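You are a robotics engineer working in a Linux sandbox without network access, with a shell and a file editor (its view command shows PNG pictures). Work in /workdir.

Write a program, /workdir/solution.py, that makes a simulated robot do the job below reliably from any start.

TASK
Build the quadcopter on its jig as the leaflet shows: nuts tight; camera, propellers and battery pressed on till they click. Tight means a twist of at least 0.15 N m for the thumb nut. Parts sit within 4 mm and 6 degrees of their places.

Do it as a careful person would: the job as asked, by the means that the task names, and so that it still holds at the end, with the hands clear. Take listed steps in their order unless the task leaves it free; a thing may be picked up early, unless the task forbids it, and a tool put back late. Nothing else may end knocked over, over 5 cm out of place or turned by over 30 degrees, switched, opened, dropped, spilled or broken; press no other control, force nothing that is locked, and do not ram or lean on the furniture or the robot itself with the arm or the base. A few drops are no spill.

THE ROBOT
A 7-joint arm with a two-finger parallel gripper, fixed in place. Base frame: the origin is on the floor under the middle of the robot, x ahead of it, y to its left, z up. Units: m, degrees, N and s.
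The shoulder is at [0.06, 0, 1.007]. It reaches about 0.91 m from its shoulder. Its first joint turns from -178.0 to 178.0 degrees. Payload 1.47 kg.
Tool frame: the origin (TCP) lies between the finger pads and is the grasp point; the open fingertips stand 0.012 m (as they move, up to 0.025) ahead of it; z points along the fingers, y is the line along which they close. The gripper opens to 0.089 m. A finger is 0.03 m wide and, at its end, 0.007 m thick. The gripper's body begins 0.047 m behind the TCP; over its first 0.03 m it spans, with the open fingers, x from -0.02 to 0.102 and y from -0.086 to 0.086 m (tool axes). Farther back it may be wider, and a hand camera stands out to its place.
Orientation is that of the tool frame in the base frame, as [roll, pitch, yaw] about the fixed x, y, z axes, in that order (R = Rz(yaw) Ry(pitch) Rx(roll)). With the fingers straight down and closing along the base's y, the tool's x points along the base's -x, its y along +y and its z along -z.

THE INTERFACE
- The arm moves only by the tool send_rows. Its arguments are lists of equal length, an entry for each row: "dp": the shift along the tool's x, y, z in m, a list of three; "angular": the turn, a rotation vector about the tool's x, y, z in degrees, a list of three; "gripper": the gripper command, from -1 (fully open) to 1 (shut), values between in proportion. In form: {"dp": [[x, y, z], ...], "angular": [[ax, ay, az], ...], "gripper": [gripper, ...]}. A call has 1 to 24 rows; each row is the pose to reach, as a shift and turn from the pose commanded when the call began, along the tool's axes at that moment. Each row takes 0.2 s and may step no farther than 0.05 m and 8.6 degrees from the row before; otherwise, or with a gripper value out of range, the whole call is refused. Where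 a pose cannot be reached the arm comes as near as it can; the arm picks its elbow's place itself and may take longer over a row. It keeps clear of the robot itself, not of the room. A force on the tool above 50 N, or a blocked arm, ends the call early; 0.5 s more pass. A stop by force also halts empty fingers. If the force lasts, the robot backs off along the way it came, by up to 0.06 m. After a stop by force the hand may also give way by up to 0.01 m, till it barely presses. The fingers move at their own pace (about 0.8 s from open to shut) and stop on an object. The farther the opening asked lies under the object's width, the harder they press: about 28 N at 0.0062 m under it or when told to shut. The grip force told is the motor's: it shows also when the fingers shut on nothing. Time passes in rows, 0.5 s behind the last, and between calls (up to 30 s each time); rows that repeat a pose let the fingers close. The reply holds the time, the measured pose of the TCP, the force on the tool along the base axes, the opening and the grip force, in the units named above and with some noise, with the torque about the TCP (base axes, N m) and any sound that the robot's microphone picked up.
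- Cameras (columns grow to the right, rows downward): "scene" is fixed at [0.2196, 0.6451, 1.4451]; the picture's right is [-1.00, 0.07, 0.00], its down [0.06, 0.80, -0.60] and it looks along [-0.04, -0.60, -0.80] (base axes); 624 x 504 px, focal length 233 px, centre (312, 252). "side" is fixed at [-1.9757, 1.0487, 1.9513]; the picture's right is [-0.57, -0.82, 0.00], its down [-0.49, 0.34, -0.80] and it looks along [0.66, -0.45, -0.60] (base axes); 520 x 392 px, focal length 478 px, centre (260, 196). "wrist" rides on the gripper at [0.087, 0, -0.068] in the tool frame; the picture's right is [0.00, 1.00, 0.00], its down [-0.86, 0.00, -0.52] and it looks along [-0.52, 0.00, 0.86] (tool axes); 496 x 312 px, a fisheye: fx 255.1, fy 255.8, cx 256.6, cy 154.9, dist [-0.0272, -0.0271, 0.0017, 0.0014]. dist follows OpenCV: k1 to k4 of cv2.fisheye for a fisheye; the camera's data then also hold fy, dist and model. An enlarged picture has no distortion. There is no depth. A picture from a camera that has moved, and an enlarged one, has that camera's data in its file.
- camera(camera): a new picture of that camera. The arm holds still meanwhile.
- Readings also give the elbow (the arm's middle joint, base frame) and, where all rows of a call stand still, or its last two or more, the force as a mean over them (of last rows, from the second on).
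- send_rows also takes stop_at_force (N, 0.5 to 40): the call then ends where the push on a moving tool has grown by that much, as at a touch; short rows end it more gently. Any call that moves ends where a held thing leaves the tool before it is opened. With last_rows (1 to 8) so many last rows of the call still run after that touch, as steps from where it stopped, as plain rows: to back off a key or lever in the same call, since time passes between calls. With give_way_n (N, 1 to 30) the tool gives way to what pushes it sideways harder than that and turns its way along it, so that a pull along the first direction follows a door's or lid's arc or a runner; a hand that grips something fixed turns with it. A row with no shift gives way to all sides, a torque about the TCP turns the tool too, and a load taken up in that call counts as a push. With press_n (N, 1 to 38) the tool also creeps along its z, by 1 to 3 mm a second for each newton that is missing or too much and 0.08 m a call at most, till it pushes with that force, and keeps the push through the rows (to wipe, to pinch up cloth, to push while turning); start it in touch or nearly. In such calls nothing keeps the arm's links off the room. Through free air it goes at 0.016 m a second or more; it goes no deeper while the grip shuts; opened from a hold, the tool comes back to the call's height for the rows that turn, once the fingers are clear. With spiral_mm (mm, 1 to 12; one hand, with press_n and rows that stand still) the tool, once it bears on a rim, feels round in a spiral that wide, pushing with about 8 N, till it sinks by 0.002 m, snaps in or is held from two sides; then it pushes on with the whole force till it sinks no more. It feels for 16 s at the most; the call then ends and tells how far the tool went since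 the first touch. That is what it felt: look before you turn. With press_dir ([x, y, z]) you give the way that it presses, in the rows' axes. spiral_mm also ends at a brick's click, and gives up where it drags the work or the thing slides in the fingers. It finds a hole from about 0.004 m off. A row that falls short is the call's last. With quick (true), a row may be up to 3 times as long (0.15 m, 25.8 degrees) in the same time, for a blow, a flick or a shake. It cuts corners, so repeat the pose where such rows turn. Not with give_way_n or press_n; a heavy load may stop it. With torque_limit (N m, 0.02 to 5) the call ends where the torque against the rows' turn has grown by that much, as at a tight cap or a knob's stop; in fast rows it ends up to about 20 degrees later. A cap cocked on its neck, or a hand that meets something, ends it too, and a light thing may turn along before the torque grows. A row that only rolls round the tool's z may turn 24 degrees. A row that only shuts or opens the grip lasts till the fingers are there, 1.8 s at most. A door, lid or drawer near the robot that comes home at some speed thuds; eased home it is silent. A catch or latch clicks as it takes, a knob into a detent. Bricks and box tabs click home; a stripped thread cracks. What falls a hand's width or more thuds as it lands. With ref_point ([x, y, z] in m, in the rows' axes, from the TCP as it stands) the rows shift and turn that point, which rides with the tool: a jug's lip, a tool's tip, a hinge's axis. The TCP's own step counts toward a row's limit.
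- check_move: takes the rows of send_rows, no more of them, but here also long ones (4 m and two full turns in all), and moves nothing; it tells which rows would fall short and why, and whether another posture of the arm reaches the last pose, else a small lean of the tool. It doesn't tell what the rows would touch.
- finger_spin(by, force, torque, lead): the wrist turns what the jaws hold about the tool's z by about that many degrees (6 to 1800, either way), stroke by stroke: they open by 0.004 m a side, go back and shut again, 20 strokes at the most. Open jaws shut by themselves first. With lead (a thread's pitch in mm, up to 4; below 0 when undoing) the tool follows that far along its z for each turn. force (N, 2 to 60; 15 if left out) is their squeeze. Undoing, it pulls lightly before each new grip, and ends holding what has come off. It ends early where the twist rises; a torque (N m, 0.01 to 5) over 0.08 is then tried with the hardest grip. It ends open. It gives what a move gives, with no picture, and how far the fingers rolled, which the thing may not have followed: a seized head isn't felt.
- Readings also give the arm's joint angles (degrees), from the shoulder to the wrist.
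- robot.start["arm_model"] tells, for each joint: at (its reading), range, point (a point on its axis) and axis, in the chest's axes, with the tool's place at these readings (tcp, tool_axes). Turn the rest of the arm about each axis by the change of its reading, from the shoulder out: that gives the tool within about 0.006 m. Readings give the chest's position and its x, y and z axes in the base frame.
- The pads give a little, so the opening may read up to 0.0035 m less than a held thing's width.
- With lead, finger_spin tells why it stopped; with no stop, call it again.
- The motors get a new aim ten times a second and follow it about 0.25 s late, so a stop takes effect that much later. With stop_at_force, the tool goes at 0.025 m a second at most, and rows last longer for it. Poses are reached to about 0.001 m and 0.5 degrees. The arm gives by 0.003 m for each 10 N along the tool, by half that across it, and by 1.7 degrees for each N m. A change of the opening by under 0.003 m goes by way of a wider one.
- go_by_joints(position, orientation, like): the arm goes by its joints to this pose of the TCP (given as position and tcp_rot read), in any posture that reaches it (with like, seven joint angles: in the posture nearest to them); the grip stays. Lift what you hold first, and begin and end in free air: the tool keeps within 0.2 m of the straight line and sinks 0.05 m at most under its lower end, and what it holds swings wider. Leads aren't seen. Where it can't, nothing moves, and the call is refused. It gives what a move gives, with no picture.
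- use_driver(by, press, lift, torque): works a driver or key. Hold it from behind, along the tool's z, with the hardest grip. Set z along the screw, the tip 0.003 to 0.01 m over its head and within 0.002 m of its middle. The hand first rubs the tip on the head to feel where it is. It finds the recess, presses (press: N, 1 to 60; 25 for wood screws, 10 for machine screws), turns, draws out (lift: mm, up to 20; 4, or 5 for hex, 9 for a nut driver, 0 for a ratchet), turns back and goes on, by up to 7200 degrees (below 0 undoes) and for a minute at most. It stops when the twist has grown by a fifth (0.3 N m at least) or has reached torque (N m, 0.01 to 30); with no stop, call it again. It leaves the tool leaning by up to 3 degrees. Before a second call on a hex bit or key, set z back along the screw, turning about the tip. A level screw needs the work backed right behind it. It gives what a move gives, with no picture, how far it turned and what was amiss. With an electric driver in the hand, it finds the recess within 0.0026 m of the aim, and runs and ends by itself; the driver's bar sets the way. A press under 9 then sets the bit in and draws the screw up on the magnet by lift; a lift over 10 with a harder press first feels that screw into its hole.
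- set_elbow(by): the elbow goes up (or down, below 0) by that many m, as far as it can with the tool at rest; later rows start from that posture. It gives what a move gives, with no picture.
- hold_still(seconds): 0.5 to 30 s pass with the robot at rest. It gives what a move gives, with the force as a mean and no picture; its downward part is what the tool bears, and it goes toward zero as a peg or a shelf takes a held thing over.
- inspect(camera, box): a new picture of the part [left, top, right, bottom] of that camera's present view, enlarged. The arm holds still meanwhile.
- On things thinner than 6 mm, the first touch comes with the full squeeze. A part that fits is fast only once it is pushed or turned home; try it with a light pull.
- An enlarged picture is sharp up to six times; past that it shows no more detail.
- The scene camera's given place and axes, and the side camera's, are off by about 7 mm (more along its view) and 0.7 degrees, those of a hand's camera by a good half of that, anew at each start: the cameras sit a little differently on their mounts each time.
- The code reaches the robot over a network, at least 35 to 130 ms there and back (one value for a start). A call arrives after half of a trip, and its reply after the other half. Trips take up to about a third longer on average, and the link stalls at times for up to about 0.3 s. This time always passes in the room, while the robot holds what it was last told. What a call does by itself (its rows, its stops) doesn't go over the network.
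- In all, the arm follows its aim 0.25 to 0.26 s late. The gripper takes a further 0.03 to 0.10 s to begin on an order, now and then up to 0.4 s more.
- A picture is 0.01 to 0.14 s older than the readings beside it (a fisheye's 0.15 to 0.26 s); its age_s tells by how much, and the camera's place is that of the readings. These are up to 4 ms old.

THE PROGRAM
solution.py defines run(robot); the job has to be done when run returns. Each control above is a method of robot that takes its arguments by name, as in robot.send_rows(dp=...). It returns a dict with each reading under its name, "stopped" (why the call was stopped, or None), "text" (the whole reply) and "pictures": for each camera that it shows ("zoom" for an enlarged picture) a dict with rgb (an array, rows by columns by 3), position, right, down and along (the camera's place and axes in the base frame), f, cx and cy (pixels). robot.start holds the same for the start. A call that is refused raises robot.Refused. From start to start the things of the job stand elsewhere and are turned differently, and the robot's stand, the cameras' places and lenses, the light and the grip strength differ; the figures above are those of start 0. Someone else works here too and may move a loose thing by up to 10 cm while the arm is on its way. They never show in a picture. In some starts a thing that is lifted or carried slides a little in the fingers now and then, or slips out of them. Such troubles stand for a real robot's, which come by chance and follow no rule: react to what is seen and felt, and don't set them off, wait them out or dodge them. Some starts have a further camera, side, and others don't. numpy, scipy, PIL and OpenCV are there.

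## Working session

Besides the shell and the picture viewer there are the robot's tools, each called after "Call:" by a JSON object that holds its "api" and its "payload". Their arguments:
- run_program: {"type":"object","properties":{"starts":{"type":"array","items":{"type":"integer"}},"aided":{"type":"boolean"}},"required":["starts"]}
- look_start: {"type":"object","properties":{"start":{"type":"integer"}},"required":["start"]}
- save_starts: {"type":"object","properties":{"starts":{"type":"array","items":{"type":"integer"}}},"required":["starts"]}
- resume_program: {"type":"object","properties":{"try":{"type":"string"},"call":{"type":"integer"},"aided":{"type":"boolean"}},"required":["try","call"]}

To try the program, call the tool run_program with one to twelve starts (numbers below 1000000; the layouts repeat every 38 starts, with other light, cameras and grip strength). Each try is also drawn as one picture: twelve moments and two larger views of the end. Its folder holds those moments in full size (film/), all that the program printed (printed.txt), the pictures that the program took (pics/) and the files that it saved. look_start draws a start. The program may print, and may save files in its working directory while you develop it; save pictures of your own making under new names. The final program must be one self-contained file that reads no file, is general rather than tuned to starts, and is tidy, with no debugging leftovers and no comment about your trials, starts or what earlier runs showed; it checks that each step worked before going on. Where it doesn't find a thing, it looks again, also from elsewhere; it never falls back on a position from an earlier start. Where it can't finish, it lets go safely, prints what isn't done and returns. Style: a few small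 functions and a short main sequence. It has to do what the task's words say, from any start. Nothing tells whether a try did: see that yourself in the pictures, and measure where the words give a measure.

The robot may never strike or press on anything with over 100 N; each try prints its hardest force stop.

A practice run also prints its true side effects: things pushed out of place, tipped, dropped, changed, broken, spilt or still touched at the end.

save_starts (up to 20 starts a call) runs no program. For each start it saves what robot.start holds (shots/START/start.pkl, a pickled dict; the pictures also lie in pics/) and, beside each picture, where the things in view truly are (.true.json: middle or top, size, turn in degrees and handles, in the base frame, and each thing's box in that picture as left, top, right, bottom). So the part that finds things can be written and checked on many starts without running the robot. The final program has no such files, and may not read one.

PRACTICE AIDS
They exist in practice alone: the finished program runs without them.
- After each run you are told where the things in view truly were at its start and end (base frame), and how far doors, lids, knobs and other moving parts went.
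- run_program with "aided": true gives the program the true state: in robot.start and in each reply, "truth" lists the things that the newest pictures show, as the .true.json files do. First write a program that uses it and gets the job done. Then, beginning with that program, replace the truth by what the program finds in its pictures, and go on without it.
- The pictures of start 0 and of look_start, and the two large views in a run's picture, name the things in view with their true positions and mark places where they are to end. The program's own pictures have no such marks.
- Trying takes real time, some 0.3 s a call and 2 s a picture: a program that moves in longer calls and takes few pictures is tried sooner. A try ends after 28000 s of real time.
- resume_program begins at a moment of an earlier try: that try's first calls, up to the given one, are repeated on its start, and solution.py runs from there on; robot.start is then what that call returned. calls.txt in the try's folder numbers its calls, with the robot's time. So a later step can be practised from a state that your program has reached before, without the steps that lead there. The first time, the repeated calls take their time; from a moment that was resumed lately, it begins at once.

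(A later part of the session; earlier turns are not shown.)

```bash
cd /workdir && cat src/g_hands.py
```

```text
# ---------------------------------------------------------------- looking

def viewpoints(point, far, centred):
    """Tool poses from which the hand camera sees the point from this far, and its lines of sight."""
    offsets = [(0, -3)] if centred else itertools.product((-17, 0, 17), (-14, -3))
    heading, pitch, right, down = np.array([(h, p, *o) for o in offsets for h in ALL_ROUND for p in range(-20, 46, 8)], float).T
    tools = pointing_down(heading) @ pose(turn=np.outer(pitch, (0, 1, 0)))
    rays = unit(np.column_stack([np.tan(np.radians(right)), np.tan(np.radians(down)), np.ones(len(right))]))
    cameras = tools @ HAND_CAMERA
    rays = np.einsum("nij,nj->ni", cameras[:, :3, :3], rays)
    return shifted(tools, point - rays * far - cameras[:, :3, 3]), rays


def angle_to(rays, way):
    return np.degrees(np.arccos(np.clip(rays @ way, -1, 1)))


class Eyes:
    """The hand camera, and the scene that it has found."""

    def __init__(self, arm):
        self.arm, self.scene, self.gains = arm, None, None

    def snap(self, point, half, holding=False):
        """A view of what lies within half of the point, from where the hand is."""
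        camera = self.arm.T @ self.arm.mount
        picture = self.arm.picture(point + half * np.array([[a, b, 0] for a, b in CORNERS]) @ camera[:3, :3].T)
        view = View(picture, camera, white_balance(picture) if self.gains is None else self.gains)
        view.in_front = [(finger_solids(self.arm.opening), self.arm.T)]
        if not holding:
            view.hidden |= view.mask(*view.in_front[0])
        return view

    def look(self, point, half, far, slant=0, beside=None, roll=None, centred=False):
        """Go where the point is seen at this slant, or from beside another view, and take a view."""
        room = self.scene.room()
        tools, rays = viewpoints(point, far, centred)
        fine, stretch, rolls = posture(tools)
        cost = (np.abs(rolls - (posture(self.arm.T)[2] if roll is None else roll)) / 6 + np.abs(angle_to(rays, -UP) - slant)
                + np.linalg.norm((tools - self.arm.T)[:, :3, 3], axis=1) / 45 + np.maximum(stretch - 600, 0) / 10)
        if beside:
            cost += 2 * np.abs(angle_to(rays, unit(point - beside.eye)) - 35)
        usable = np.flatnonzero(fine & (np.abs(rolls) < 165))
        usable = usable[room.wide.gap(tools[usable], np.vstack([BODY_POINTS, finger_points(FULL_OPEN)])) > 12]
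        for k in usable[np.argsort(cost[usable])][:8]:
            if self.arm.route(tools[k], room, opening=FULL_OPEN):
                self.arm.travel(tools[k], room, opening=FULL_OPEN)
                return self.snap(point, half)
        return None

    def two_looks(self, point, half):
        far = max(185, 1.9 * half)
        first = self.look(point, half, far, 10) or self.look(point, half, 1.5 * far, 20)
        return list(filter(None, [first, first and self.look(point, half, far, 30, beside=first)]))

    def overview(self):
        """Find the jig from the fixed camera, go over it, and return its pose and a wide view of the bench."""
        for attempt in range(6):
            picture = self.arm.robot.camera(camera="scene")["pictures"]["scene"]
            jig, score = find_jig(View(picture, camera_pose(picture), white_balance(picture)))
            if score < 0.5:
                jig, score = find_jig(self.snap(carry(self.arm.T @ HAND_CAMERA, (0, 0, 400)), 600))
            if score > 0.5:
                tools, rays = viewpoints(jig[:3, 3], 480, True)
                fine, _, rolls = posture(tools)
                self.arm.unfold(tools[np.argmin(angle_to(rays, -UP) + np.abs(rolls) / 6 + 999 * ~fine)])
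                wide = self.snap(jig[:3, 3], 700)
                jig, score = find_jig(wide)
                if score > 0.5:
                    self.gains = wide.gains
                    return jig, wide
            inward = (SHOULDER - self.arm.T[:3, 3]) * [0.15, 0.15, 0] * (attempt < 2)
            self.arm.line(shifted(self.arm.T, inward))
            self.arm.line(shifted(pointing_down(bearing(self.arm.T[:3, 3]) + 50 * attempt - 130), self.arm.T[:3, 3]), rest=2)
        raise Trouble("the jig was not found")

    def calibrate(self, wide):
        """Fit the jig and the camera's place on the hand to views from all round, and return them."""
        jig = self.scene.jig
        views = [self.look(jig.middle, 115, far, slant, roll=roll, centred=True) for roll, slant, far in
                 ((0, 5, 300), (-70, 42, 200), (-140, 12, 190), (-140, 48, 250), (-60, 5, 180), (0, 48, 210),
                  (60, 5, 180), (140, 48, 250), (140, 12, 190), (70, 42, 200))]
        views = list(filter(None, views))
        before = views[0].T.copy()
        jig.T, _ = refine(JIG.shape, jig.T, views, LEVEL, reaches=(30, 22, 16))
        jig.T, found = refine(JIG.shape, jig.T, views, LEVEL, reaches=(16, 12, 10, 7, 5, 4, 3, 3, 2, 2, 2), mount=5)
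        if found < 0.3:
            raise Trouble("the jig could not be measured")
        correction = inv(before) @ views[0].T
        self.arm.mount, wide.T[:] = self.arm.mount @ correction, wide.T @ correction
        return views

    def tiles(self, scatter=0):
        """Views that cover the bench around the jig."""
        spots = [carry(self.scene.jig.T, RANDOM.normal((x, y * way, 0), (scatter, scatter, 0)))
                 for x, way in ((140, 1), (-30, -1), (-215, 1)) for y in range(-360, 361, 180)]
        return list(filter(None, [self.look(spot, 160, 330, centred=True) for spot in spots
                                  if self.scene.clear.under(spot) < self.scene.table + 50]))

    def survey(self):
        """Find the jig, the cards, the surroundings and the loose parts."""
        jig, wide = self.overview()
        self.scene = Scene(jig, [wide])
        views, jig = self.calibrate(wide)[:1], self.scene.jig.T
        wides = [wide, *filter(None, [self.look(carry(jig, (60, 230 * side, 0)), 480, 430, centred=True) for side in SIGNS])]
        self.scene = Scene(jig, wides)
        views += self.tiles()
        self.scene = Scene(jig, wides + views)
        self.scene.update(views)
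        self.scene.chart(wides + views)
        self.scene.forget_clutter()
        return True

    def study(self, thing):
        """Measure the thing and its neighbours from close by; the views, or None if it is not there."""
        for _ in range(3):
            middle = thing.middle
            views = self.two_looks(middle, thing.shape.radius + 42)
            self.scene.update(views, afresh=thing)
            if thing not in self.scene.things:
                return None
            if np.linalg.norm(thing.middle - middle) < 25:
                return views
        return None

    def find(self, kind, thing=None):
        """A loose part of this kind, freshly measured, and the views of it; looks round for it if need be."""
        for attempt in range(5):
            if thing not in self.scene.things:
                thing = min(self.scene.loose(kind), key=self.scene.burden, default=None)
            if thing:
                views = self.study(thing)
                if views:
                    return thing, views
                self.scene.update(self.two_looks(thing.middle, 150 + 10 * attempt))
            else:
                self.scene.update(self.tiles(35))
        raise Trouble(f"no {kind.name} was found")

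    def trace(self, thing):
        """Look for a dropped part along the way from the hand back to where it was picked up."""
        here = self.arm.T[:3, 3]
        for x, y, _ in np.linspace(here, thing.middle, int(np.linalg.norm(here - thing.middle) / 140) + 2):
            if self.scene.missing(thing.kind):
                self.scene.update(self.two_looks(np.array([x, y, self.scene.table + 10]), 125))


# ---------------------------------------------------------------- handling

STROKE = 150  # the wrist turns a nut between minus and plus this angle
RUN_DOWN = 1800  # the turn that takes a nut from the start of its thread to just over the top plate
TIGHT = 0.24  # N m, with a margin for the noise of the readings
SLIP_LEVER = 0.0097  # m: the pads slip round a nut at a twist of a little over their squeeze times this
ROUND_NUT = 34


def squared(faces):
    """The frame of two faces, in the tool's, once the pads have pressed them flat against themselves."""
    axis = np.cross(faces[:3, 1] * np.sign(faces[1, 1]), (0, 1, 0))
    return pose(faces[:3, 3], unit(axis) * math.degrees(math.asin(np.linalg.norm(axis)))) @ shifted(faces, -faces[:3, 3])


def wound_back(tool):
    """The turn about the upright that leaves the wrist a whole stroke to go from this tool pose."""
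    return 5 * np.argmin(np.abs(posture(turned(tool, np.arange(0, 360, 5)))[2] + STROKE))


def nut_grip(seat, heading):
    """The tool's pose round a nut that is at its seat, or a few threads over it."""
    return shifted(pointing_down(heading), carry(seat, (0, 0, 6.8 + tip_reach(24))))


class Hands:
    """Picks parts up and puts them down, by eye and by touch."""

    def __init__(self, arm, eyes):
        self.arm, self.eyes = arm, eyes
        self.thing = self.grip = self.held = self.width = self.dropped = None

    @property
    def scene(self):
        return self.eyes.scene

    @property
    def part(self):
        """The pose of the part that is held."""
        return self.arm.T @ self.held

    def height_over(self, goal):
        """How high the spot where the part is held stands over its place at the goal."""
        return (carry(self.part, self.grip.frame[:3, 3]) - carry(goal, self.grip.frame[:3, 3]))[2]

    def feel_to(self, tool, force=4.0, step=1.6):
        """Go slowly to the tool pose or to a touch, and tell how much of the way is left."""
        self.arm.line(tool, step=step, stop_at_force=force)
        return (inv(self.arm.T) @ tool)[2, 3] / max(-tool[2, 2], 0.5)

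    def pick(self, thing, grip, views):
        arm, scene = self.arm, self.scene
        arm.travel(thing.T @ grip.G @ at(z=-32), scene.room(), opening=grip.faces.width + 2 * PLAY)
        if not scene.confirm(thing, views, self.eyes.snap(thing.middle, thing.shape.radius + 15)):
            raise Trouble(f"the {thing.kind.name} has moved")
        tool = thing.T @ grip.G
        arm.creep(tool @ at(z=-14), 2, stop_at_force=5)
        if self.feel_to(tool @ at(z=0.8), 3) > 3.2:
            arm.line(arm.T @ at(z=-30))
            raise Trouble(f"the fingers met something at the {thing.kind.name}")
        arm.fingers(0)
        faces = inv(grip.G) @ grip.frame
        if not -4.5 < arm.opening - grip.faces.width < 2.5 + abs(faces[1, 2]) * min(grip.faces.height, 16):
            self.let_go(grip.faces.width)
            raise Trouble(f"the {thing.kind.name} was not caught")
        faces = shifted(faces, (inv(arm.T) @ thing.T @ grip.frame - faces)[:3, 3] * [1, 0, 1])
        self.thing, self.grip, self.width = thing, grip, arm.opening
        self.held = (squared(faces) if grip.faces.height > 7 else faces) @ inv(grip.frame)
        scene.things.remove(thing)
        arm.line(shifted(arm.T, 12 * UP), step=4)

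    def let_go(self, width=0):
        self.arm.relax()
        self.arm.fingers(max(width, self.arm.opening) + 2 * PLAY)
        self.arm.line(self.arm.T @ at(z=-14), step=5)
        self.arm.line(shifted(self.arm.T, 18 * UP), rest=1)
        self.thing = None

    def check_hold(self):
        if self.thing and self.arm.opening < max(self.width - max(2.5, 0.2 * self.width), 1):
            self.dropped, self.thing = self.thing, None
            raise Trouble(f"the {self.dropped.kind.name} slipped out of the fingers")

    def measure_held(self):
        """Measure how the part sits between the fingers, where it may have slid or swivelled, and tell how far it slid."""
        shape, expected, spot = self.thing.shape, self.part, self.grip.faces.middle
        view = self.eyes.snap(carry(expected, shape.middle), shape.radius + 14, holding=True)
        pads = carry(expected, spot)
        sight = unit(pads - view.eye)
        fit = functools.partial(refine, shape, views=[view], pivot=from_axes(
            np.cross(self.arm.T[:3, 1], sight), self.arm.T[:3, 1], sight, pads))
        T, found = fit(expected, spread=(0.5, 0.3, 0.2, 1, 1.5, 0.7), reaches=(7, 5, 3, 2))
        starts = [shifted(expected, -down * UP) for down in (0, 4, 8)]
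        if self.grip.faces.length < 10 and len(self.thing.kind.twins) < 3:
            starts += [expected @ at(*spot, yaw) @ inv(at(*spot)) for yaw in (-24, -16, -8, 8, 16, 24)]
        fits = [fit(start, spread=(5, 0.6, 1, 6, 8, 4), reaches=(24, 16, 10, 7, 5, 3, 2)) for start in starts]
        slid, best = max(fits, key=lambda f: f[1] - 0.015 * np.linalg.norm(carry(f[0], spot) - pads))
        seen = np.linalg.norm(view.project(shape.skin, slid) - view.project(shape.skin, T), axis=1).mean()
        if best > found + 0.08 and seen / view.f * np.linalg.norm(pads - view.eye) > 0.6:
            T = slid
        self.held = inv(self.arm.T) @ T
        return np.linalg.norm(carry(T, spot) - pads)

    def bring(self, goal, above):
        """Carry the part to stand still this far over its goal, and tell how far it slid on the way."""
        load = carry(self.held, self.thing.shape.skin)
        try:
            self.arm.travel(shifted(goal, above * UP) @ inv(self.held), self.scene.room(), load)
        finally:
            self.check_hold()
        return self.measure_held()

    def place_for_held(self):
        """The best parking place that the part can be taken to as it is held."""
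        self.thing.T, room = self.part, self.scene.room()
        for ways in ways_to_lie(self.thing):
            goals, costs = parking_places(self.thing, self.scene, ways, 150)
            tools = goals @ inv(self.held)
            gaps = hand_gap(room, tools, round(self.width))
            costs = costs + ease(tools) + np.where(gaps > -5, np.maximum(-gaps, 0) / 3, np.inf)
            if np.isfinite(costs).any():
                return goals[np.argmin(costs)]
        raise Trouble(f"there is no place to put the {self.thing.kind.name} down")

    def set_down(self, goal=None):
        """Put the part down on a free place, or on another if it meets something there."""
        thing = self.thing
        for attempt in range(3):
            goal = self.place_for_held() if attempt or goal is None else goal
            if self.bring(goal, 14) > 2.5:
                goal = self.place_for_held()
                self.bring(goal, 14)
            tool = goal @ inv(self.held)
            self.feel_to(shifted(tool, -3 * UP), 2.5)
            if self.height_over(goal) < 3.5 - min(hand_gap(self.scene.room(), tool, round(self.width)), 0):
                break
            self.scene.avoid(carry(goal, thing.shape.skin))
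        thing.T, thing.parked = goal, thing.parked + 1
        self.let_go()
        self.scene.things.append(thing)

    def shove(self, thing, start, way):
        """Push a part along with the shut fingers."""
        arm = self.arm
        arm.travel(shifted(start, 28 * UP), self.scene.room(), opening=1)
        arm.line(shifted(start, 7 * UP), step=4, stop_at_force=3)
        if self.feel_to(shifted(start, -3.5 * UP), 3, 0.8) < 5.8:
            arm.line(shifted(arm.T, UP))
            arm.line(shifted(arm.T, way), step=4, stop_at_force=6)
            thing.T = shifted(thing.T, 0.6 * (arm.T - start)[:3, 3] * [1, 1, 0])
        arm.line(shifted(arm.T, 30 * UP - 0.1 * way), step=5)

    def rub(self, radius):
        """Slide the part round in a spiral under a light push, so that it drops past the edge that it has caught on."""
        arm, t = self.arm, np.linspace(0, 1, 23)[1:]
        arm.line(shifted(arm.aim, -1.4 * UP))
        way = radius * np.minimum(0.25 + 0.85 * t, 8 * (1 - t)) * np.exp(2j * np.pi * (3 * t + RANDOM.random()))
        poses = turned(arm.aim, 0.7 * RANDOM.choice(SIGNS) * np.sin(4 * np.pi * t))
        arm.follow(shifted(poses, np.column_stack([way.real, way.imag, 0 * t])), stop_at_force=5)
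        arm.relax()

    def lower(self, goal, step):
        """Let the part down its guides by touch, and tell whether it has got to its seat."""
        radius = 1.6
        for _ in range(8):
            left = self.height_over(goal) - (self.grip.drop or -1.5)
            if left > 0:
                self.feel_to(shifted(self.arm.aim, -left * UP), 3, 0.6)
            self.check_hold()
            height = self.height_over(goal)
            if height <= max(step.snug, self.grip.drop + 2):
                return np.linalg.norm((self.part @ self.grip.frame - goal @ self.grip.frame)[:2, 3]) < 3.5
            if radius > 3.2:
                break
            on_top = height > step.guided - 2
            self.rub(radius if on_top else 1.6)
            radius += 0.7 * on_top
        return False

    def insert(self, goal, step):
        """Take the part into its seat; it stays in the fingers."""
        arm, name = self.arm, step.kind.name
        slid = self.bring(goal, step.guided + 7)
        for _ in range(2):
            if slid > (1.5 if step.kind.shape.radius < 20 else 5):
                raise Trouble(f"the {name} slid in the fingers")
            tool = goal @ inv(self.held)
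            arm.line(shifted(tool, (step.guided + 7) * UP), rest=1, stop_at_force=4)
            arm.creep(shifted(tool, (step.guided + 2) * UP), stop_at_force=4)
            if self.lower(goal, step):
                return
            arm.relax()
            arm.line(shifted(arm.aim, (step.guided + 7 - self.height_over(goal)) * UP), step=2, rest=2)
            slid = self.measure_held()
        raise Trouble(f"the {name} does not go into its seat")

    def press_home(self, goal, place):
        """Press the part on till it clicks, and take it to its place if what carries it has swung aside within its play.
        If it does not click between the fingers, press on it with their shut tips."""
        arm, top = self.arm, carry(goal, (0, 0, self.thing.shape.high[2] + tip_reach(0)))
        for radius, force in (0, 9), (0, 14), (2.2, 12):
            if radius and not arm.clicked:
                self.rub(radius)
            if not arm.clicked:
                self.feel_to(shifted(arm.T, -(4 + force / 3) * UP), force)
        if arm.clicked and distance(goal, place) > 2.5:
            arm.relax()
            arm.line(shifted(arm.aim, (place - goal)[:3, 3] * [1, 1, 0]), step=1, stop_at_force=6)
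        self.let_go()
        for force in 10, 17, 25:
            if not arm.clicked:
                tool = shifted(pointing_down(bearing(arm.T[:3, 0])), top)
                arm.fingers(0)
                arm.line(shifted(tool, 7 * UP), step=5, stop_at_force=4)
                self.feel_to(shifted(tool, -(3 + force / 3) * UP), force, 1)
                arm.line(shifted(tool, 15 * UP), step=4)

    def go_to_nut(self, seat):
        tool = nut_grip(seat, wound_back(nut_grip(seat, 0)))
        self.arm.travel(shifted(tool, 22 * UP), self.scene.room(), opening=ROUND_NUT)
        if self.feel_to(tool, step=2.5) > 3:
            self.arm.line(shifted(tool, 30 * UP))
            raise Trouble("the fingers met something at a nut")

    def take_nut(self, seat, wrist):
        """Let go of the nut, turn the wrist to this angle, and take the nut again."""
        arm = self.arm
        arm.fingers(ROUND_NUT)
        arm.roll(wrist - arm.wrist, 23)
        arm.line(nut_grip(seat, bearing(arm.T[:3, 0])), step=3, rest=1)
        arm.fingers(0)

    def turn_nut(self, by, step, twist):
        """Turn the nut on under a light push, by this much or up to this twist, and tell how far it went."""
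        arm, wrist = self.arm, self.arm.wrist
        arm.line(shifted(arm.aim, -np.clip(1.2 - arm.force[2] / 3.3, 0, 1.5) * UP))
        return arm.wrist - wrist if arm.roll(by, step, torque_limit=twist) else by

    def run_down(self, seat):
        """Run the nut that is held down its post, till it stands just over the top plate, and let go."""
        left = RUN_DOWN
        for stroke in range(9):
            if left > 30:
                if stroke:
                    self.take_nut(seat, -STROKE)
                left -= self.turn_nut(min(STROKE - self.arm.wrist, left), 23, 0.2)
        self.let_go()

    def run_up(self, seat):
        """Unscrew a nut till it lies loose on its post."""
        self.go_to_nut(seat)
        for _ in range(9):
            self.take_nut(seat, STROKE)
            self.arm.roll(-STROKE - self.arm.wrist, 23)
        self.let_go()

    def tighten(self, seat):
        """Turn a nut on till it resists right after a fresh grip, and tell whether it was that tight already."""
        arm = self.arm
        self.go_to_nut(seat)
        for stroke in range(10):
            self.take_nut(seat, -STROKE)
            twist = max(min(TIGHT, arm.squeeze * SLIP_LEVER) - 0.005 * stroke, 0.18)
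            if self.turn_nut(min(STROKE - arm.wrist, 300), 13, twist) < 55:
                self.let_go()
                return stroke == 0
        self.let_go()
        raise Trouble("a nut does not get tight")
```

```bash
cd /workdir && cat src/h_job.py && cat tmp/patches.py && cat build.py
```

```text
# ---------------------------------------------------------------- the job

class Job:
    """The leaflet's steps, and the clearing up that they need."""

    def __init__(self, robot):
        self.arm = Arm(robot)
        self.eyes = Eyes(self.arm)
        self.hands = Hands(self.arm, self.eyes)
        self.built, self.shaken = {}, False

    @property
    def scene(self):
        return self.eyes.scene

    def seat(self, step):
        """Where the step's part belongs, going by the part that carries it."""
        frame = self.scene.jig.T @ ON_JIG
        if step.host is None:
            return frame
        host, back = self.built[step.host], inv(STEPS[step.host].seat)
        return min(host.T @ host.kind.twins @ back, key=lambda T: angle_between(T, frame)) @ step.seat

    def park(self, thing, views, depth=0):
        """Stand a loose part on a free place, or first one that keeps the fingers from it; failing that, shove it."""
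        upper = self.scene.lying_on(thing)
        if upper and depth < 3:
            return self.park(*self.eyes.find(upper.kind, upper), depth + 1)
        grip = parking_grip(thing, self.scene)
        if grip:
            self.hands.pick(thing, grip, views)
            return self.hands.set_down(grip.goal)
        for other in self.scene.neighbours(thing) if depth < 3 else ():
            if parking_grip(thing, self.scene, other):
                return self.park(*self.eyes.find(other.kind, other), depth + 1)
        shove = best_shove(thing, self.scene)
        if not shove:
            raise Trouble(f"the fingers cannot get at the {thing.kind.name}")
        return self.hands.shove(thing, *shove)

    def clear_jig(self, step):
        """Park the parts that lie in the way, but for one that this step can take straight from there."""
        for _ in range(12):
            things = sorted((t for t in self.scene.in_the_way() if t.tries < 3), key=lambda t: (t.kind is step.kind, t.tries))
            if not things or (len(things) == 1 and things[0].kind is step.kind):
                return
            thing, views = self.eyes.find(things[0].kind, things[0])
            if thing in self.scene.in_the_way():
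                thing.tries += 1
                self.park(thing, views)
                thing.tries -= 1

    def check_seat(self, thing, goal):
        """Whether the part is seen to sit in its seat, at a first look or at a second and more searching one."""
        if self.scene.seated(thing, self.eyes.two_looks(thing.middle, thing.shape.radius + 15)):
            return True
        return self.eyes.study(thing) and thing.kind.apart(thing.T, goal) < 2 and abs(thing.T - goal)[2, 3] < 1.8

    def check_frame(self):
        """Measure the bottom plate and the arms anew while they lie open; what has left its seat counts as loose again."""
        for number in sorted(self.built) if len(self.built) <= FRAME else ():
            thing = self.built[number]
            thing.loose = True
            if 0 in self.built and self.check_seat(thing, self.seat(STEPS[number])):
                thing.loose = False
            else:
                del self.built[number]
        self.shaken = False

    def put_in(self, thing, goal, step):
        """Put the part that is held into its seat, make it fast if the step asks for that, and check the result."""
        self.arm.clicked, self.shaken = False, True
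        if step.fix == "screw":
            goal = turned(goal, wound_back(goal @ inv(self.hands.held)))
        self.hands.insert(goal, step)
        if step.fix == "screw":
            self.hands.run_down(goal)
        elif step.fix == "click":
            self.hands.press_home(goal, self.built[0].T @ step.seat)
        else:
            self.hands.let_go()
        thing.T = goal
        self.scene.things.append(thing)
        if not (self.arm.clicked if step.fix == "click" else self.check_seat(thing, goal)):
            if step.fix == "screw":
                self.hands.run_up(goal)
            raise Trouble(f"the {thing.kind.name} is not in its seat")
        thing.loose = self.shaken = False

    def fit(self, step):
        """Bring the step's part to its seat and return it, or only make it easier to get at."""
        if step.kind in PROPELLERS.values():
            motor = self.built[step.host]
            self.scene.seated(motor, self.eyes.two_looks(carry(motor.T, (-10, 0, 15)), 45), 7)
        thing, views = self.eyes.find(step.kind)
        goals = self.seat(step) @ step.kind.twins
        thing.tries += 1
        crowd = self.scene.neighbours(thing, 25)
        if crowd and thing.tries % 3 == 0:
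            return self.park(*self.eyes.find(crowd[0].kind, crowd[0]))
        grip = best_grip(thing, goals, np.zeros(len(goals)), self.scene.room(thing), step)
        if self.scene.lying_on(thing) or not grip or (grip.merit < 0.2 and not thing.parked):
            self.park(thing, views)
            thing.tries -= 1
            return None
        self.hands.pick(thing, grip, views)
        self.put_in(thing, grip.goal, step)
        return thing

    def recover(self):
        """After a mishap, put down what is still held, look for what was dropped, and check what may have been moved."""
        if self.hands.thing:
            self.hands.set_down()
        if self.hands.dropped:
            thing, self.hands.dropped = self.hands.dropped, None
            self.eyes.trace(thing)
        if self.shaken:
            self.check_frame()

    def advance(self):
        """Have one go at the first step that is not done, and tell whether it is done now."""
        self.recover()
        number = min(set(range(len(STEPS))) - set(self.built))
        self.clear_jig(STEPS[number])
        thing = self.fit(STEPS[number])
        if thing:
            self.built[number], self.shaken = thing, len(self.built) + 1 == FRAME
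        return bool(thing)

    def build(self, count):
        """Work through the leaflet till this many parts are fitted, and tell whether they are."""
        for _ in range(count + 10):
            if len(self.built) < count and not self.keep_trying(self.advance, 14):
                break
        return len(self.built) == count

    def tighten_nuts(self):
        """Tighten the nuts by turns, so that the stack stays level, till one is found still tight or each has had two goes."""
        seats = [thing.T for thing in self.built.values() if thing.kind is NUT]
        for turn in range(1, 5):
            if self.hands.tighten(seats[turn % 2]) and turn > 2:
                break
        return True

    def keep_trying(self, action, count):
        """Repeat the action till it tells that it has worked, this many times at the most."""
        for _ in range(count):
            try:
                if action():
                    return True
            except (Trouble, ValueError, self.arm.robot.Refused) as trouble:
                print(trouble)
        return False

    def withdraw(self):
        """Lower whatever is still held till it touches, let go, and take the hand clear."""
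        if self.hands.thing:
            self.hands.feel_to(shifted(self.arm.T, -150 * UP), 3)
            self.hands.let_go()
        self.arm.line(shifted(self.arm.T, 90 * UP), rest=2)
        return True


def run(robot):
    job = Job(robot)
    stacked = job.keep_trying(job.eyes.survey, 3) and job.build(STACK)
    tight = stacked and job.keep_trying(job.tighten_nuts, 3)
    if stacked:
        job.build(len(STEPS))
    job.keep_trying(job.withdraw, 2)
    undone = [step.kind.name for number, step in enumerate(STEPS) if number not in job.built]
    if undone or not tight:
        print("not done:", ", ".join(undone + ["tightening the nuts"] * (not tight)))
PATCHES=[("        if found < max(0.45, rival","        self.check = T, found, rival\n        if found < max(0.45, rival"),
("thing.T = self.right_way_up(thing, best.T, views)","thing.T, thing.fit = self.right_way_up(thing, best.T, views), fit"),
("thing.T = self.right_way_up(thing, thing.T, self.views_of(thing, views))","thing.T, thing.fit = self.right_way_up(thing, thing.T, self.views_of(thing, views)), fit"),
("        seen = np.linalg.norm(view.project(shape.skin, slid)","        self.fits = (T, found), (slid, best)\n        seen = np.linalg.norm(view.project(shape.skin, slid)")]
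def patched(s):
    for a,b in PATCHES: s=s.replace(a,b)
    return s
"""build.py [final | dev [STATE.pkl] [extra.py]]"""
import sys,glob,base64,zlib
src=''.join(open(f).read() for f in sorted(glob.glob('/workdir/src/*.py')))
if sys.argv[1:2]!=['final']:
    sys.path.insert(0,'/workdir/tmp'); from patches import *; assert all(src.count(a)==1 for a,b in PATCHES); src=patched(src)
    state=[a for a in sys.argv[1:] if a.endswith('.pkl')]
    src+='\nSTATE=%r\n'%(base64.b64encode(zlib.compress(open(state[0],'rb').read())) if state else None)+open('/workdir/tmp/dev.py').read()
    for a in sys.argv[1:]:
        if a.endswith('.py'): src+='\n'+open(a).read()
if sys.argv[1:2]!=['final']: src="import os\nos.environ['OPENBLAS_NUM_THREADS']=os.environ['OMP_NUM_THREADS']='1'\n"+src+'\ncv2.setNumThreads(1)\n'
compile(src,'solution.py','exec'); open('/workdir/solution.py','w').write(src); print(len(src.splitlines()),'lines')
```

```bash
cd /workdir && cat src/e_bench.py
```

```text
# ---------------------------------------------------------------- what lies on the bench

LEVEL = (20, 20, 20, 0.01, 0.01, 20)
FLAT = (20, 20, 0.3, 0.01, 0.01, 20)
SEATED = (2, 2, 0.8, 0.1, 0.1, 3)
FREE = (5, 5, 3, 8, 8, 20)
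CLEAR_FIT, FAIR_FIT, POOR_FIT = 0.77, 0.64, 0.52
GRID = at(-520, -800), (900, 1400)


def on_plane(view, pixels, height):
    rays = view.rays(pixels)
    return view.eye + rays * ((height - view.eye[2]) / np.minimum(rays[:, 2], -0.05))[:, None]


def grid_points(frame, size, step):
    x, y = np.mgrid[0:size[0]:step, 0:size[1]:step]
    return carry(frame, np.column_stack([x.ravel(), y.ravel(), np.zeros(x.size)])), x.shape


def find_jig(view):
    """The jig's likeliest pose in one picture of the bench, and its score."""
    planes = view.unexplained([])
    pixels = key_pixels(JIG, planes, 1000)
    if len(pixels) < 20:
        return None, 0

    def anywhere_below_the_shoulder(spots):
        return SHOULDER[2] - RANDOM.uniform(220, 320, len(spots))

    poses = [T for _, T in best_guesses(JIG, view, planes, pixels, anywhere_below_the_shoulder, 40000)]
    poses += [T @ at(16, 0, 0, 180) for T in poses]
    score = functools.partial(likeness, JIG.shape, view=view, planes=planes)
    return max((climb(score, T, JIG.shape.middle, view.eye, 5, (4, 0, 0, 0.6), 14) for T in poses), key=lambda r: r[1])


def find_cards(views, jig):
    """The cards that lie on both sides of the jig: their rectangles best part tan from bench top."""
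    best = {}
    for yaw in range(-15, 16, 3):
        frame = jig @ at(z=-2, yaw=yaw) @ at(-350, -550)
        points, size = grid_points(frame, (700, 1100), 3)
        tan, count = np.zeros((2, len(points)), np.float32)
        for view in views:
            cells, shown = view.cells(view.project(points)), view.shows(points)
            tan += shown * (view.planes[COLOURS.index("tan")][cells] / 255 - view.planes[COLOURS.index("table")][cells] / 255)
            count += shown
        for kind, side in itertools.product(CARDS, SIGNS):
            inside = np.pad(np.ones(((kind.shape.high - kind.shape.low)[:2] / 3).round().astype(int), np.float32), 5)
            template = (2 * inside - 1) * (1 - cv2.erode(inside, np.ones((15, 15))))
            fits = cv2.matchTemplate((tan / np.maximum(count, 1)).reshape(size), template, cv2.TM_CCORR)
            fits *= side * np.linspace(-1, 1, fits.shape[1]) > 0
            x, y = 3 * (np.unravel_index(fits.argmax(), fits.shape) + (np.array(template.shape) - 1) / 2)
            found = fits.max() / np.abs(template).sum(), kind, frame @ at(x, y, -6)
            best[kind, side] = max(best.get((kind, side), found), found, key=lambda b: b[0])
    pair = max(([best[key] for key in zip(CARDS, sides)] for sides in (SIGNS, SIGNS[::-1])), key=lambda p: p[0][0] + p[1][0])
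    return [Thing(kind, refine(kind.shape, T, views, FLAT)[0], loose=False) for fit, kind, T in pair if fit > 0.4]


def table_mask(views, frame, things):
    """Which cells of a 2 mm grid show bare bench top, which mostly card, and which may be hidden by known things."""
    points, size = grid_points(frame, GRID[1], 2)
    bare, covered = np.zeros((2, len(points)), bool)
    tan = np.zeros(len(points))
    for view in views:
        cells, shown = view.cells(view.project(points)), view.shows(points)
        table = (view.planes[COLOURS.index("table")] > 100).astype(np.uint8)
        bare |= shown & (cv2.morphologyEx(table, cv2.MORPH_OPEN, np.ones((3, 3)))[cells] > 0)
        tan += shown * (view.planes[COLOURS.index("tan")][cells] - 128.0)
        for thing in things:
            if view.shows(thing.skin).any():
                covered |= shown & view.mask(thing.shape.solids, thing.T, 3)[cells]
    _, labels, stats, _ = cv2.connectedComponentsWithStats(bare.reshape(size).astype(np.uint8))
    return np.isin(labels, 1 + np.flatnonzero(stats[1:, 4] > 300)), tan.reshape(size) > 0, covered.reshape(size)


def surroundings(views, jig, things):
    """The bench top, a wall just past its edges but for the front one, and all else that stands on it, as a relief."""
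    frame = jig @ at(z=-8) @ GRID[0]
    bare, tan, covered = table_mask(views, frame, things)
    outline = cv2.approxPolyDP(cv2.convexHull(cv2.findNonZero(bare.astype(np.uint8))), 2, True)
    top = cv2.fillConvexPoly(np.zeros(bare.shape, np.uint8), outline, 1) > 0
    strange = cv2.morphologyEx((top & ~bare & ~covered).astype(np.uint8), cv2.MORPH_OPEN, np.ones((4, 4)))
    upright = cv2.morphologyEx(strange, cv2.MORPH_OPEN, cv2.getStructuringElement(cv2.MORPH_ELLIPSE, (45, 45)))
    upright = cv2.dilate(upright, np.ones((35, 35))) * strange
    foreign = cv2.morphologyEx((tan & ~covered).astype(np.uint8), cv2.MORPH_OPEN, np.ones((7, 7)))
    foreign = cv2.morphologyEx(foreign, cv2.MORPH_CLOSE, np.ones((21, 21))) * strange
    heights = 30 * strange + 10 * foreign + np.minimum(5 * np.cumsum(upright[::-1], 0)[::-1], 290) * upright
    last = np.flatnonzero(top.sum(1) > 0.8 * top.sum(1).max())[-1] - 20
    front = (np.arange(len(top))[:, None] > last) & top[last]
    skirting = cv2.dilate(top.astype(np.uint8), np.ones((15, 15))) > 0
    heights = np.where(top, heights, np.where(front | skirting, -200, 1500)).astype(np.float32)
    return Relief(frame, cv2.resize(heights, GRID[1][::-1], interpolation=cv2.INTER_NEAREST))


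def print_shown(T, views):
    """Above zero if the views show print on top of a battery in this pose, and below zero if they show that face blank."""
    spots, size = grid_points(T @ at(-20, -11, 24), (40, 22), 0.5)
    total = 0
    for view in views:
        facing = unit(view.eye - spots.mean(0)) @ T[:3, 2]
        if facing > 0.2 and view.shows(spots).mean() > 0.95:
            rgb = view.rgb[view.cells(view.project(spots))].reshape(*size, 3).astype(np.float32)
            detail = cv2.GaussianBlur(rgb[..., 0], (0, 0), 1) - cv2.GaussianBlur(rgb[..., 0], (0, 0), 5)
            total += facing * min(np.percentile(np.abs(detail), 70) / (rgb.mean() + 10) - 0.04, 0.04)
    return total


class Scene:
    """The fixtures and parts that have been found, and the room around them."""

    def __init__(self, jig, views):
        self.jig = Thing(JIG, jig, loose=False)
        self.things = [self.jig, *find_cards(views, jig)]
        self.table = jig[2, 3] - 8
        self.chart(views)

    def chart(self, views):
        self.backdrop = surroundings(views, self.jig.T, self.things)
        standing = self.backdrop.heights > 35
        self.clear = Relief(self.backdrop.frame, cv2.erode(standing.astype(np.float32), np.ones((21, 21))) * 999
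                            + (cv2.dilate(self.backdrop.heights, np.ones((41, 41))) < -100) * np.float32(999))
        self.elbow_room = Relief(self.backdrop.frame, cv2.distanceTransform(np.uint8(self.backdrop.heights < 120), cv2.DIST_L2, 5))
        self.inland = Relief(self.backdrop.frame, cv2.distanceTransform(np.uint8(self.backdrop.heights > -100), cv2.DIST_L2, 5))
        self.bare = Relief(self.backdrop.frame, np.zeros_like(self.backdrop.heights))
        self.reserve()

    def reserve(self):
        """Chart where the quadcopter will stand, with room for the fingers, and where no part is to be parked."""
        self.finished = [Thing(step.kind, self.jig.T @ ON_JIG @ step.seat, loose=False) for step in STEPS]
        self.workplace = self.bare.with_things(self.finished).widened(18)
        self.no_parking = self.workplace.widened(16)

    def loose(self, kind=None):
        return [t for t in self.things if t.loose and kind in (None, t.kind)]

    def missing(self, kind):
        return sum(step.kind is kind for step in STEPS) - sum(t.kind is kind for t in self.things)

    def relief(self, *without):
        return self.backdrop.with_things([t for t in self.things if t not in without])

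    def ground(self):
        """What a loose part can lie on, without the pins and a little short of the edges."""
        ground = self.bare.with_things([t for t in self.things if not t.loose])
        return Relief(ground.frame, cv2.erode(ground.heights, np.ones((7, 7))))

    def room(self, *without):
        return Room(self.relief(*without), carry(self.jig.T, (20, 0, -8)))

    def forget_clutter(self):
        """Drop the small unexplained spots from the chart: they are loose parts, or their shadows."""
        heights = self.backdrop.heights
        large = cv2.dilate((heights > 35).astype(np.uint8), np.ones((61, 61))) > 0
        heights[(heights == 30) & ~large] = 0

    def avoid(self, points):
        """Keep away from here when parking: something is there that has not been seen."""
        self.no_parking.heights[self.no_parking.cells(carry(self.no_parking.into, points))] = 999
        self.no_parking = self.no_parking.widened(2)

    def in_the_way(self):
        """The loose parts that lie where the quadcopter or the fingers around it will be, the highest first."""
        things = [t for t in self.loose() if self.workplace.under(t.skin).max() > self.table + 1]
        return sorted(things, key=lambda t: -t.skin[:, 2].mean())

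    def neighbours(self, thing, within=40):
        """The other loose parts near this one, the nearest first."""
        gaps = {t: cKDTree(t.skin[:, :2]).query(thing.skin[:, :2])[0].min() for t in self.loose() if t is not thing}
        return sorted((t for t in gaps if gaps[t] < within), key=gaps.get)

    def lying_on(self, thing):
        """A loose part that lies across this one, if there is any."""
        own = self.bare.with_things([thing]).heights
        for other in self.neighbours(thing, 8):
            theirs = self.bare.with_things([other]).heights
            both = (own > 0) & (theirs > 0)
            if both.sum() > 12 and np.median((theirs - own)[both]) > 0:
                return other
        return None

    def burden(self, thing):
        """How awkward the thing is to get at."""
        return (50 * bool(self.lying_on(thing)) + 10 * len(self.neighbours(thing, 12)) + tilt_of(thing.T)
                + 60 * thing.tries - 300 * (thing in self.in_the_way()))

    def right_way_up(self, thing, T, views):
        """The pose or the one turned over, going by a battery's print or by the sweep of a propeller's blades."""
        kind = thing.kind
        if kind.over is None:
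            return T
        if kind is BATTERY:
            return max(T, T @ kind.over, key=lambda P: print_shown(P, views) + 0.002 * P[:3, 2] @ thing.T[:3, 2])
        fits = [refine(kind.shape, P, views, FREE, self.around(thing), reaches=(7, 5, 3, 2, 2)) for P in (T, T @ kind.over)]
        return max(fits, key=lambda fit: fit[1] + 0.02 * fit[0][2, 2])[0]

    def confirm(self, thing, views, view):
        """Whether a last view from close by still shows the thing in its place; if so, it is measured with that view too."""
        T, found = refine(thing.shape, thing.T, [view], (1, 1, 1, 1, 1, 1), self.around(thing), reaches=(8, 5, 3))
        if found < 0.35 or thing.kind.apart(T, thing.T) > 2.5:
            return False
        T, _ = refine(thing.shape, thing.T, [view, *views], FREE, self.around(thing), reaches=(5, 3, 2))
        thing.T = self.right_way_up(thing, T, [view, *views])
        return angle_between(thing.T, T) < 90

    def seated(self, thing, views, within=2.4):
        """Whether the views show the thing lying flat in the seat where it is thought to be; if so, it is measured there."""
        fit = functools.partial(refine, thing.shape, views=views, others=self.around(thing))
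        T, found = fit(thing.T, spread=SEATED, reaches=[r for r in (28, 22, 16, 10, 7, 5, 3, 2) if r < 5 * within])
        rival = max(fit(shifted(thing.T, lift * UP), spread=FREE)[1] for lift in (0, 4))
        if found < max(0.45, rival - 0.12) or thing.kind.apart(T, thing.T) > within:
            return False
        thing.T = shifted(T, (thing.T - T)[:3, 3] * UP)
        return True

    def around(self, thing):
        """What may hide a part of this thing."""
        return [(t.shape.solids, t.T) for t in self.things if t is not thing and t.kind not in CARDS
                and np.linalg.norm(t.middle - thing.middle) < t.shape.radius + thing.shape.radius + 20]

    def settle(self, thing, views, planes, ground, size):
        """Move the thing to where it fits the views best, and tell how well it fits there."""
        kind, points = thing.kind, thing.shape.skin[::max(len(thing.shape.skin) // 120, 1)]

        def looks(poses):
            return np.mean([likeness(kind.shape, poses, view, planes[view]) for view in views], 0)

        def odds(poses):
            gap = ground.gap(poses, points)
            sunk, afloat = np.clip(-gap - 1, 0, 6), np.maximum(gap - 1, 0)
            return -kind.unrest(poses) - (0.035 if len(views) > 1 else 0.012) * sunk - 0.003 * afloat

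        if size:
            thing.T, _ = climb(lambda T: looks(T) + odds(T), thing.T, kind.shape.middle, views[0].eye, size, (2, 3, 3, 2), 11)
        thing.T, found = refine(kind.shape, thing.T, views, FREE, self.around(thing))
        if len(kind.twins) > 2 and 20 < tilt_of(thing.T) < 160:
            thing.T = thing.T @ at(yaw=bearing(thing.T[2]) - 90)
        fits = np.array([looks(thing.T[None])[0], found])
        fit = (np.sum(fits - 0.7 * np.maximum(fits - (0.85, 0.75), 0)) + odds(thing.T[None])[0]) / 1.6
        fit -= min(0.6 * np.mean(self.backdrop.under(thing.skin) > self.table + 35), 0.25)
        if len(views) == 1:
            sight = views[0].eye - thing.middle
            thing.T = shifted(thing.T, sight / sight[2] * np.clip(-ground.gap(thing.T, points) - 0.5, 0, 6))
        return fit

    @staticmethod
    def views_of(thing, views, least=0.0):
        """Up to three of the views that show the most of this thing."""
        shares = np.array([view.shows(thing.skin).mean() for view in views])
        ranks = shares - [0.02 * np.linalg.norm((thing.middle - view.eye)[:2]) / 100 for view in views]
        return [views[k] for k in np.argsort(-ranks)[:3] if shares[k] >= max(0.8 * shares.max(), least)]

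    def search(self, kind, views, ground, least_area=25):
        """The likeliest thing of this kind in what the views leave unexplained, and how well it fits."""
        planes, guessed = {view: view.unexplained(self.things) for view in views}, []
        vivid = {view: cv2.blur(planes[view][COLOURS.index(kind.key)], (25, 25)) + 12.0 for view in views}
        for view in views:
            scale = (view.eye[2] - self.table) / view.f
            pixels = key_pixels(kind, planes[view], kind.shape.radius / scale)
            spots = on_plane(view, pixels, self.table + 8)
            off = [(100 + np.linalg.norm((spots - v.eye)[:, :2], axis=1)) / vivid[v][v.cells(v.project(spots))]
                   + 999 * ~v.shows(spots) for v in views]
            screened = np.max([self.clear.under(on_plane(view, pixels, self.table + z)) for z in (8, 60, 120)], 0)
            pixels = pixels[(np.argmin(off, 0) == views.index(view)) & (screened < self.table + 1)]
            area = len(pixels) * scale ** 2
            if area > least_area:
                count = int(np.clip(area * 8, 4000, 30000))
                guessed += best_guesses(kind, view, planes[view], pixels, ground.under, count)
        best = None, 0
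        for score, T in sorted(guessed, key=lambda g: -g[0])[:7]:
            if score > max(0.3, best[1] - 0.3):
                for other in kind.alike:
                    thing = Thing(kind, T @ other)
                    fit = self.settle(thing, self.views_of(thing, views), planes, ground, 3)
                    best = max(best, (thing, fit), key=lambda b: b[1])
        return best

    def measure(self, thing, views, ground, afresh):
        """Fit a loose part to the views anew, or forget it if they show that it has gone."""
        self.things.remove(thing)
        planes = {view: view.unexplained(self.things) for view in views}
        trials = [Thing(thing.kind, thing.T) for _ in range(2)]
        fits = [(self.settle(t, views, planes, ground, size), t) for t, size in zip(trials, (0, 3))]
        if afresh:
            other, fit = self.search(thing.kind, views, ground)
            fits += [(fit - 0.002 * np.linalg.norm(other.middle - thing.middle), other)] if other else []
        fit, best = max(fits, key=lambda f: f[0])
        if fit > POOR_FIT:
            thing.T = self.right_way_up(thing, best.T, views)
            self.things.append(thing)

    def discover(self, kind, views, ground, bar):
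        """Note one more thing of this kind if the views show it; with none missing, one out of view was moved here."""
        unseen = [t for t in self.loose(kind) if not self.views_of(t, views, 0.75)]
        if not self.missing(kind) and not (unseen and kind.key in HUES and bar == CLEAR_FIT):
            return False
        thing, fit = self.search(kind, views, ground, 25 if self.missing(kind) else 70)
        if fit < bar:
            return False
        if not self.missing(kind):
            moved = min(unseen, key=lambda t: distance(t.T, thing.T))
            if np.linalg.norm(moved.middle - thing.middle) > 130 or self.no_parking.under(thing.middle) > self.table + 1:
                return False
            self.things.remove(moved)
        thing.T = self.right_way_up(thing, thing.T, self.views_of(thing, views))
        self.things.append(thing)
        return True

    def update(self, views, afresh=None, bars=(CLEAR_FIT, FAIR_FIT)):
        """Measure the loose parts in these views, and look for further ones, the plain cases first."""
        ground = self.ground()
        for thing in sorted(self.loose(), key=lambda t: t is afresh) if views else ():
            seeing = self.views_of(thing, views, 0.5 if thing is afresh else 0.75)
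            if seeing:
                self.measure(thing, seeing, ground, thing is afresh)
        for bar, kind in itertools.product(bars, SEARCH_ORDER) if views else ():
            for _ in range(2):
                if not self.discover(kind, views, ground, bar):
                    break
```

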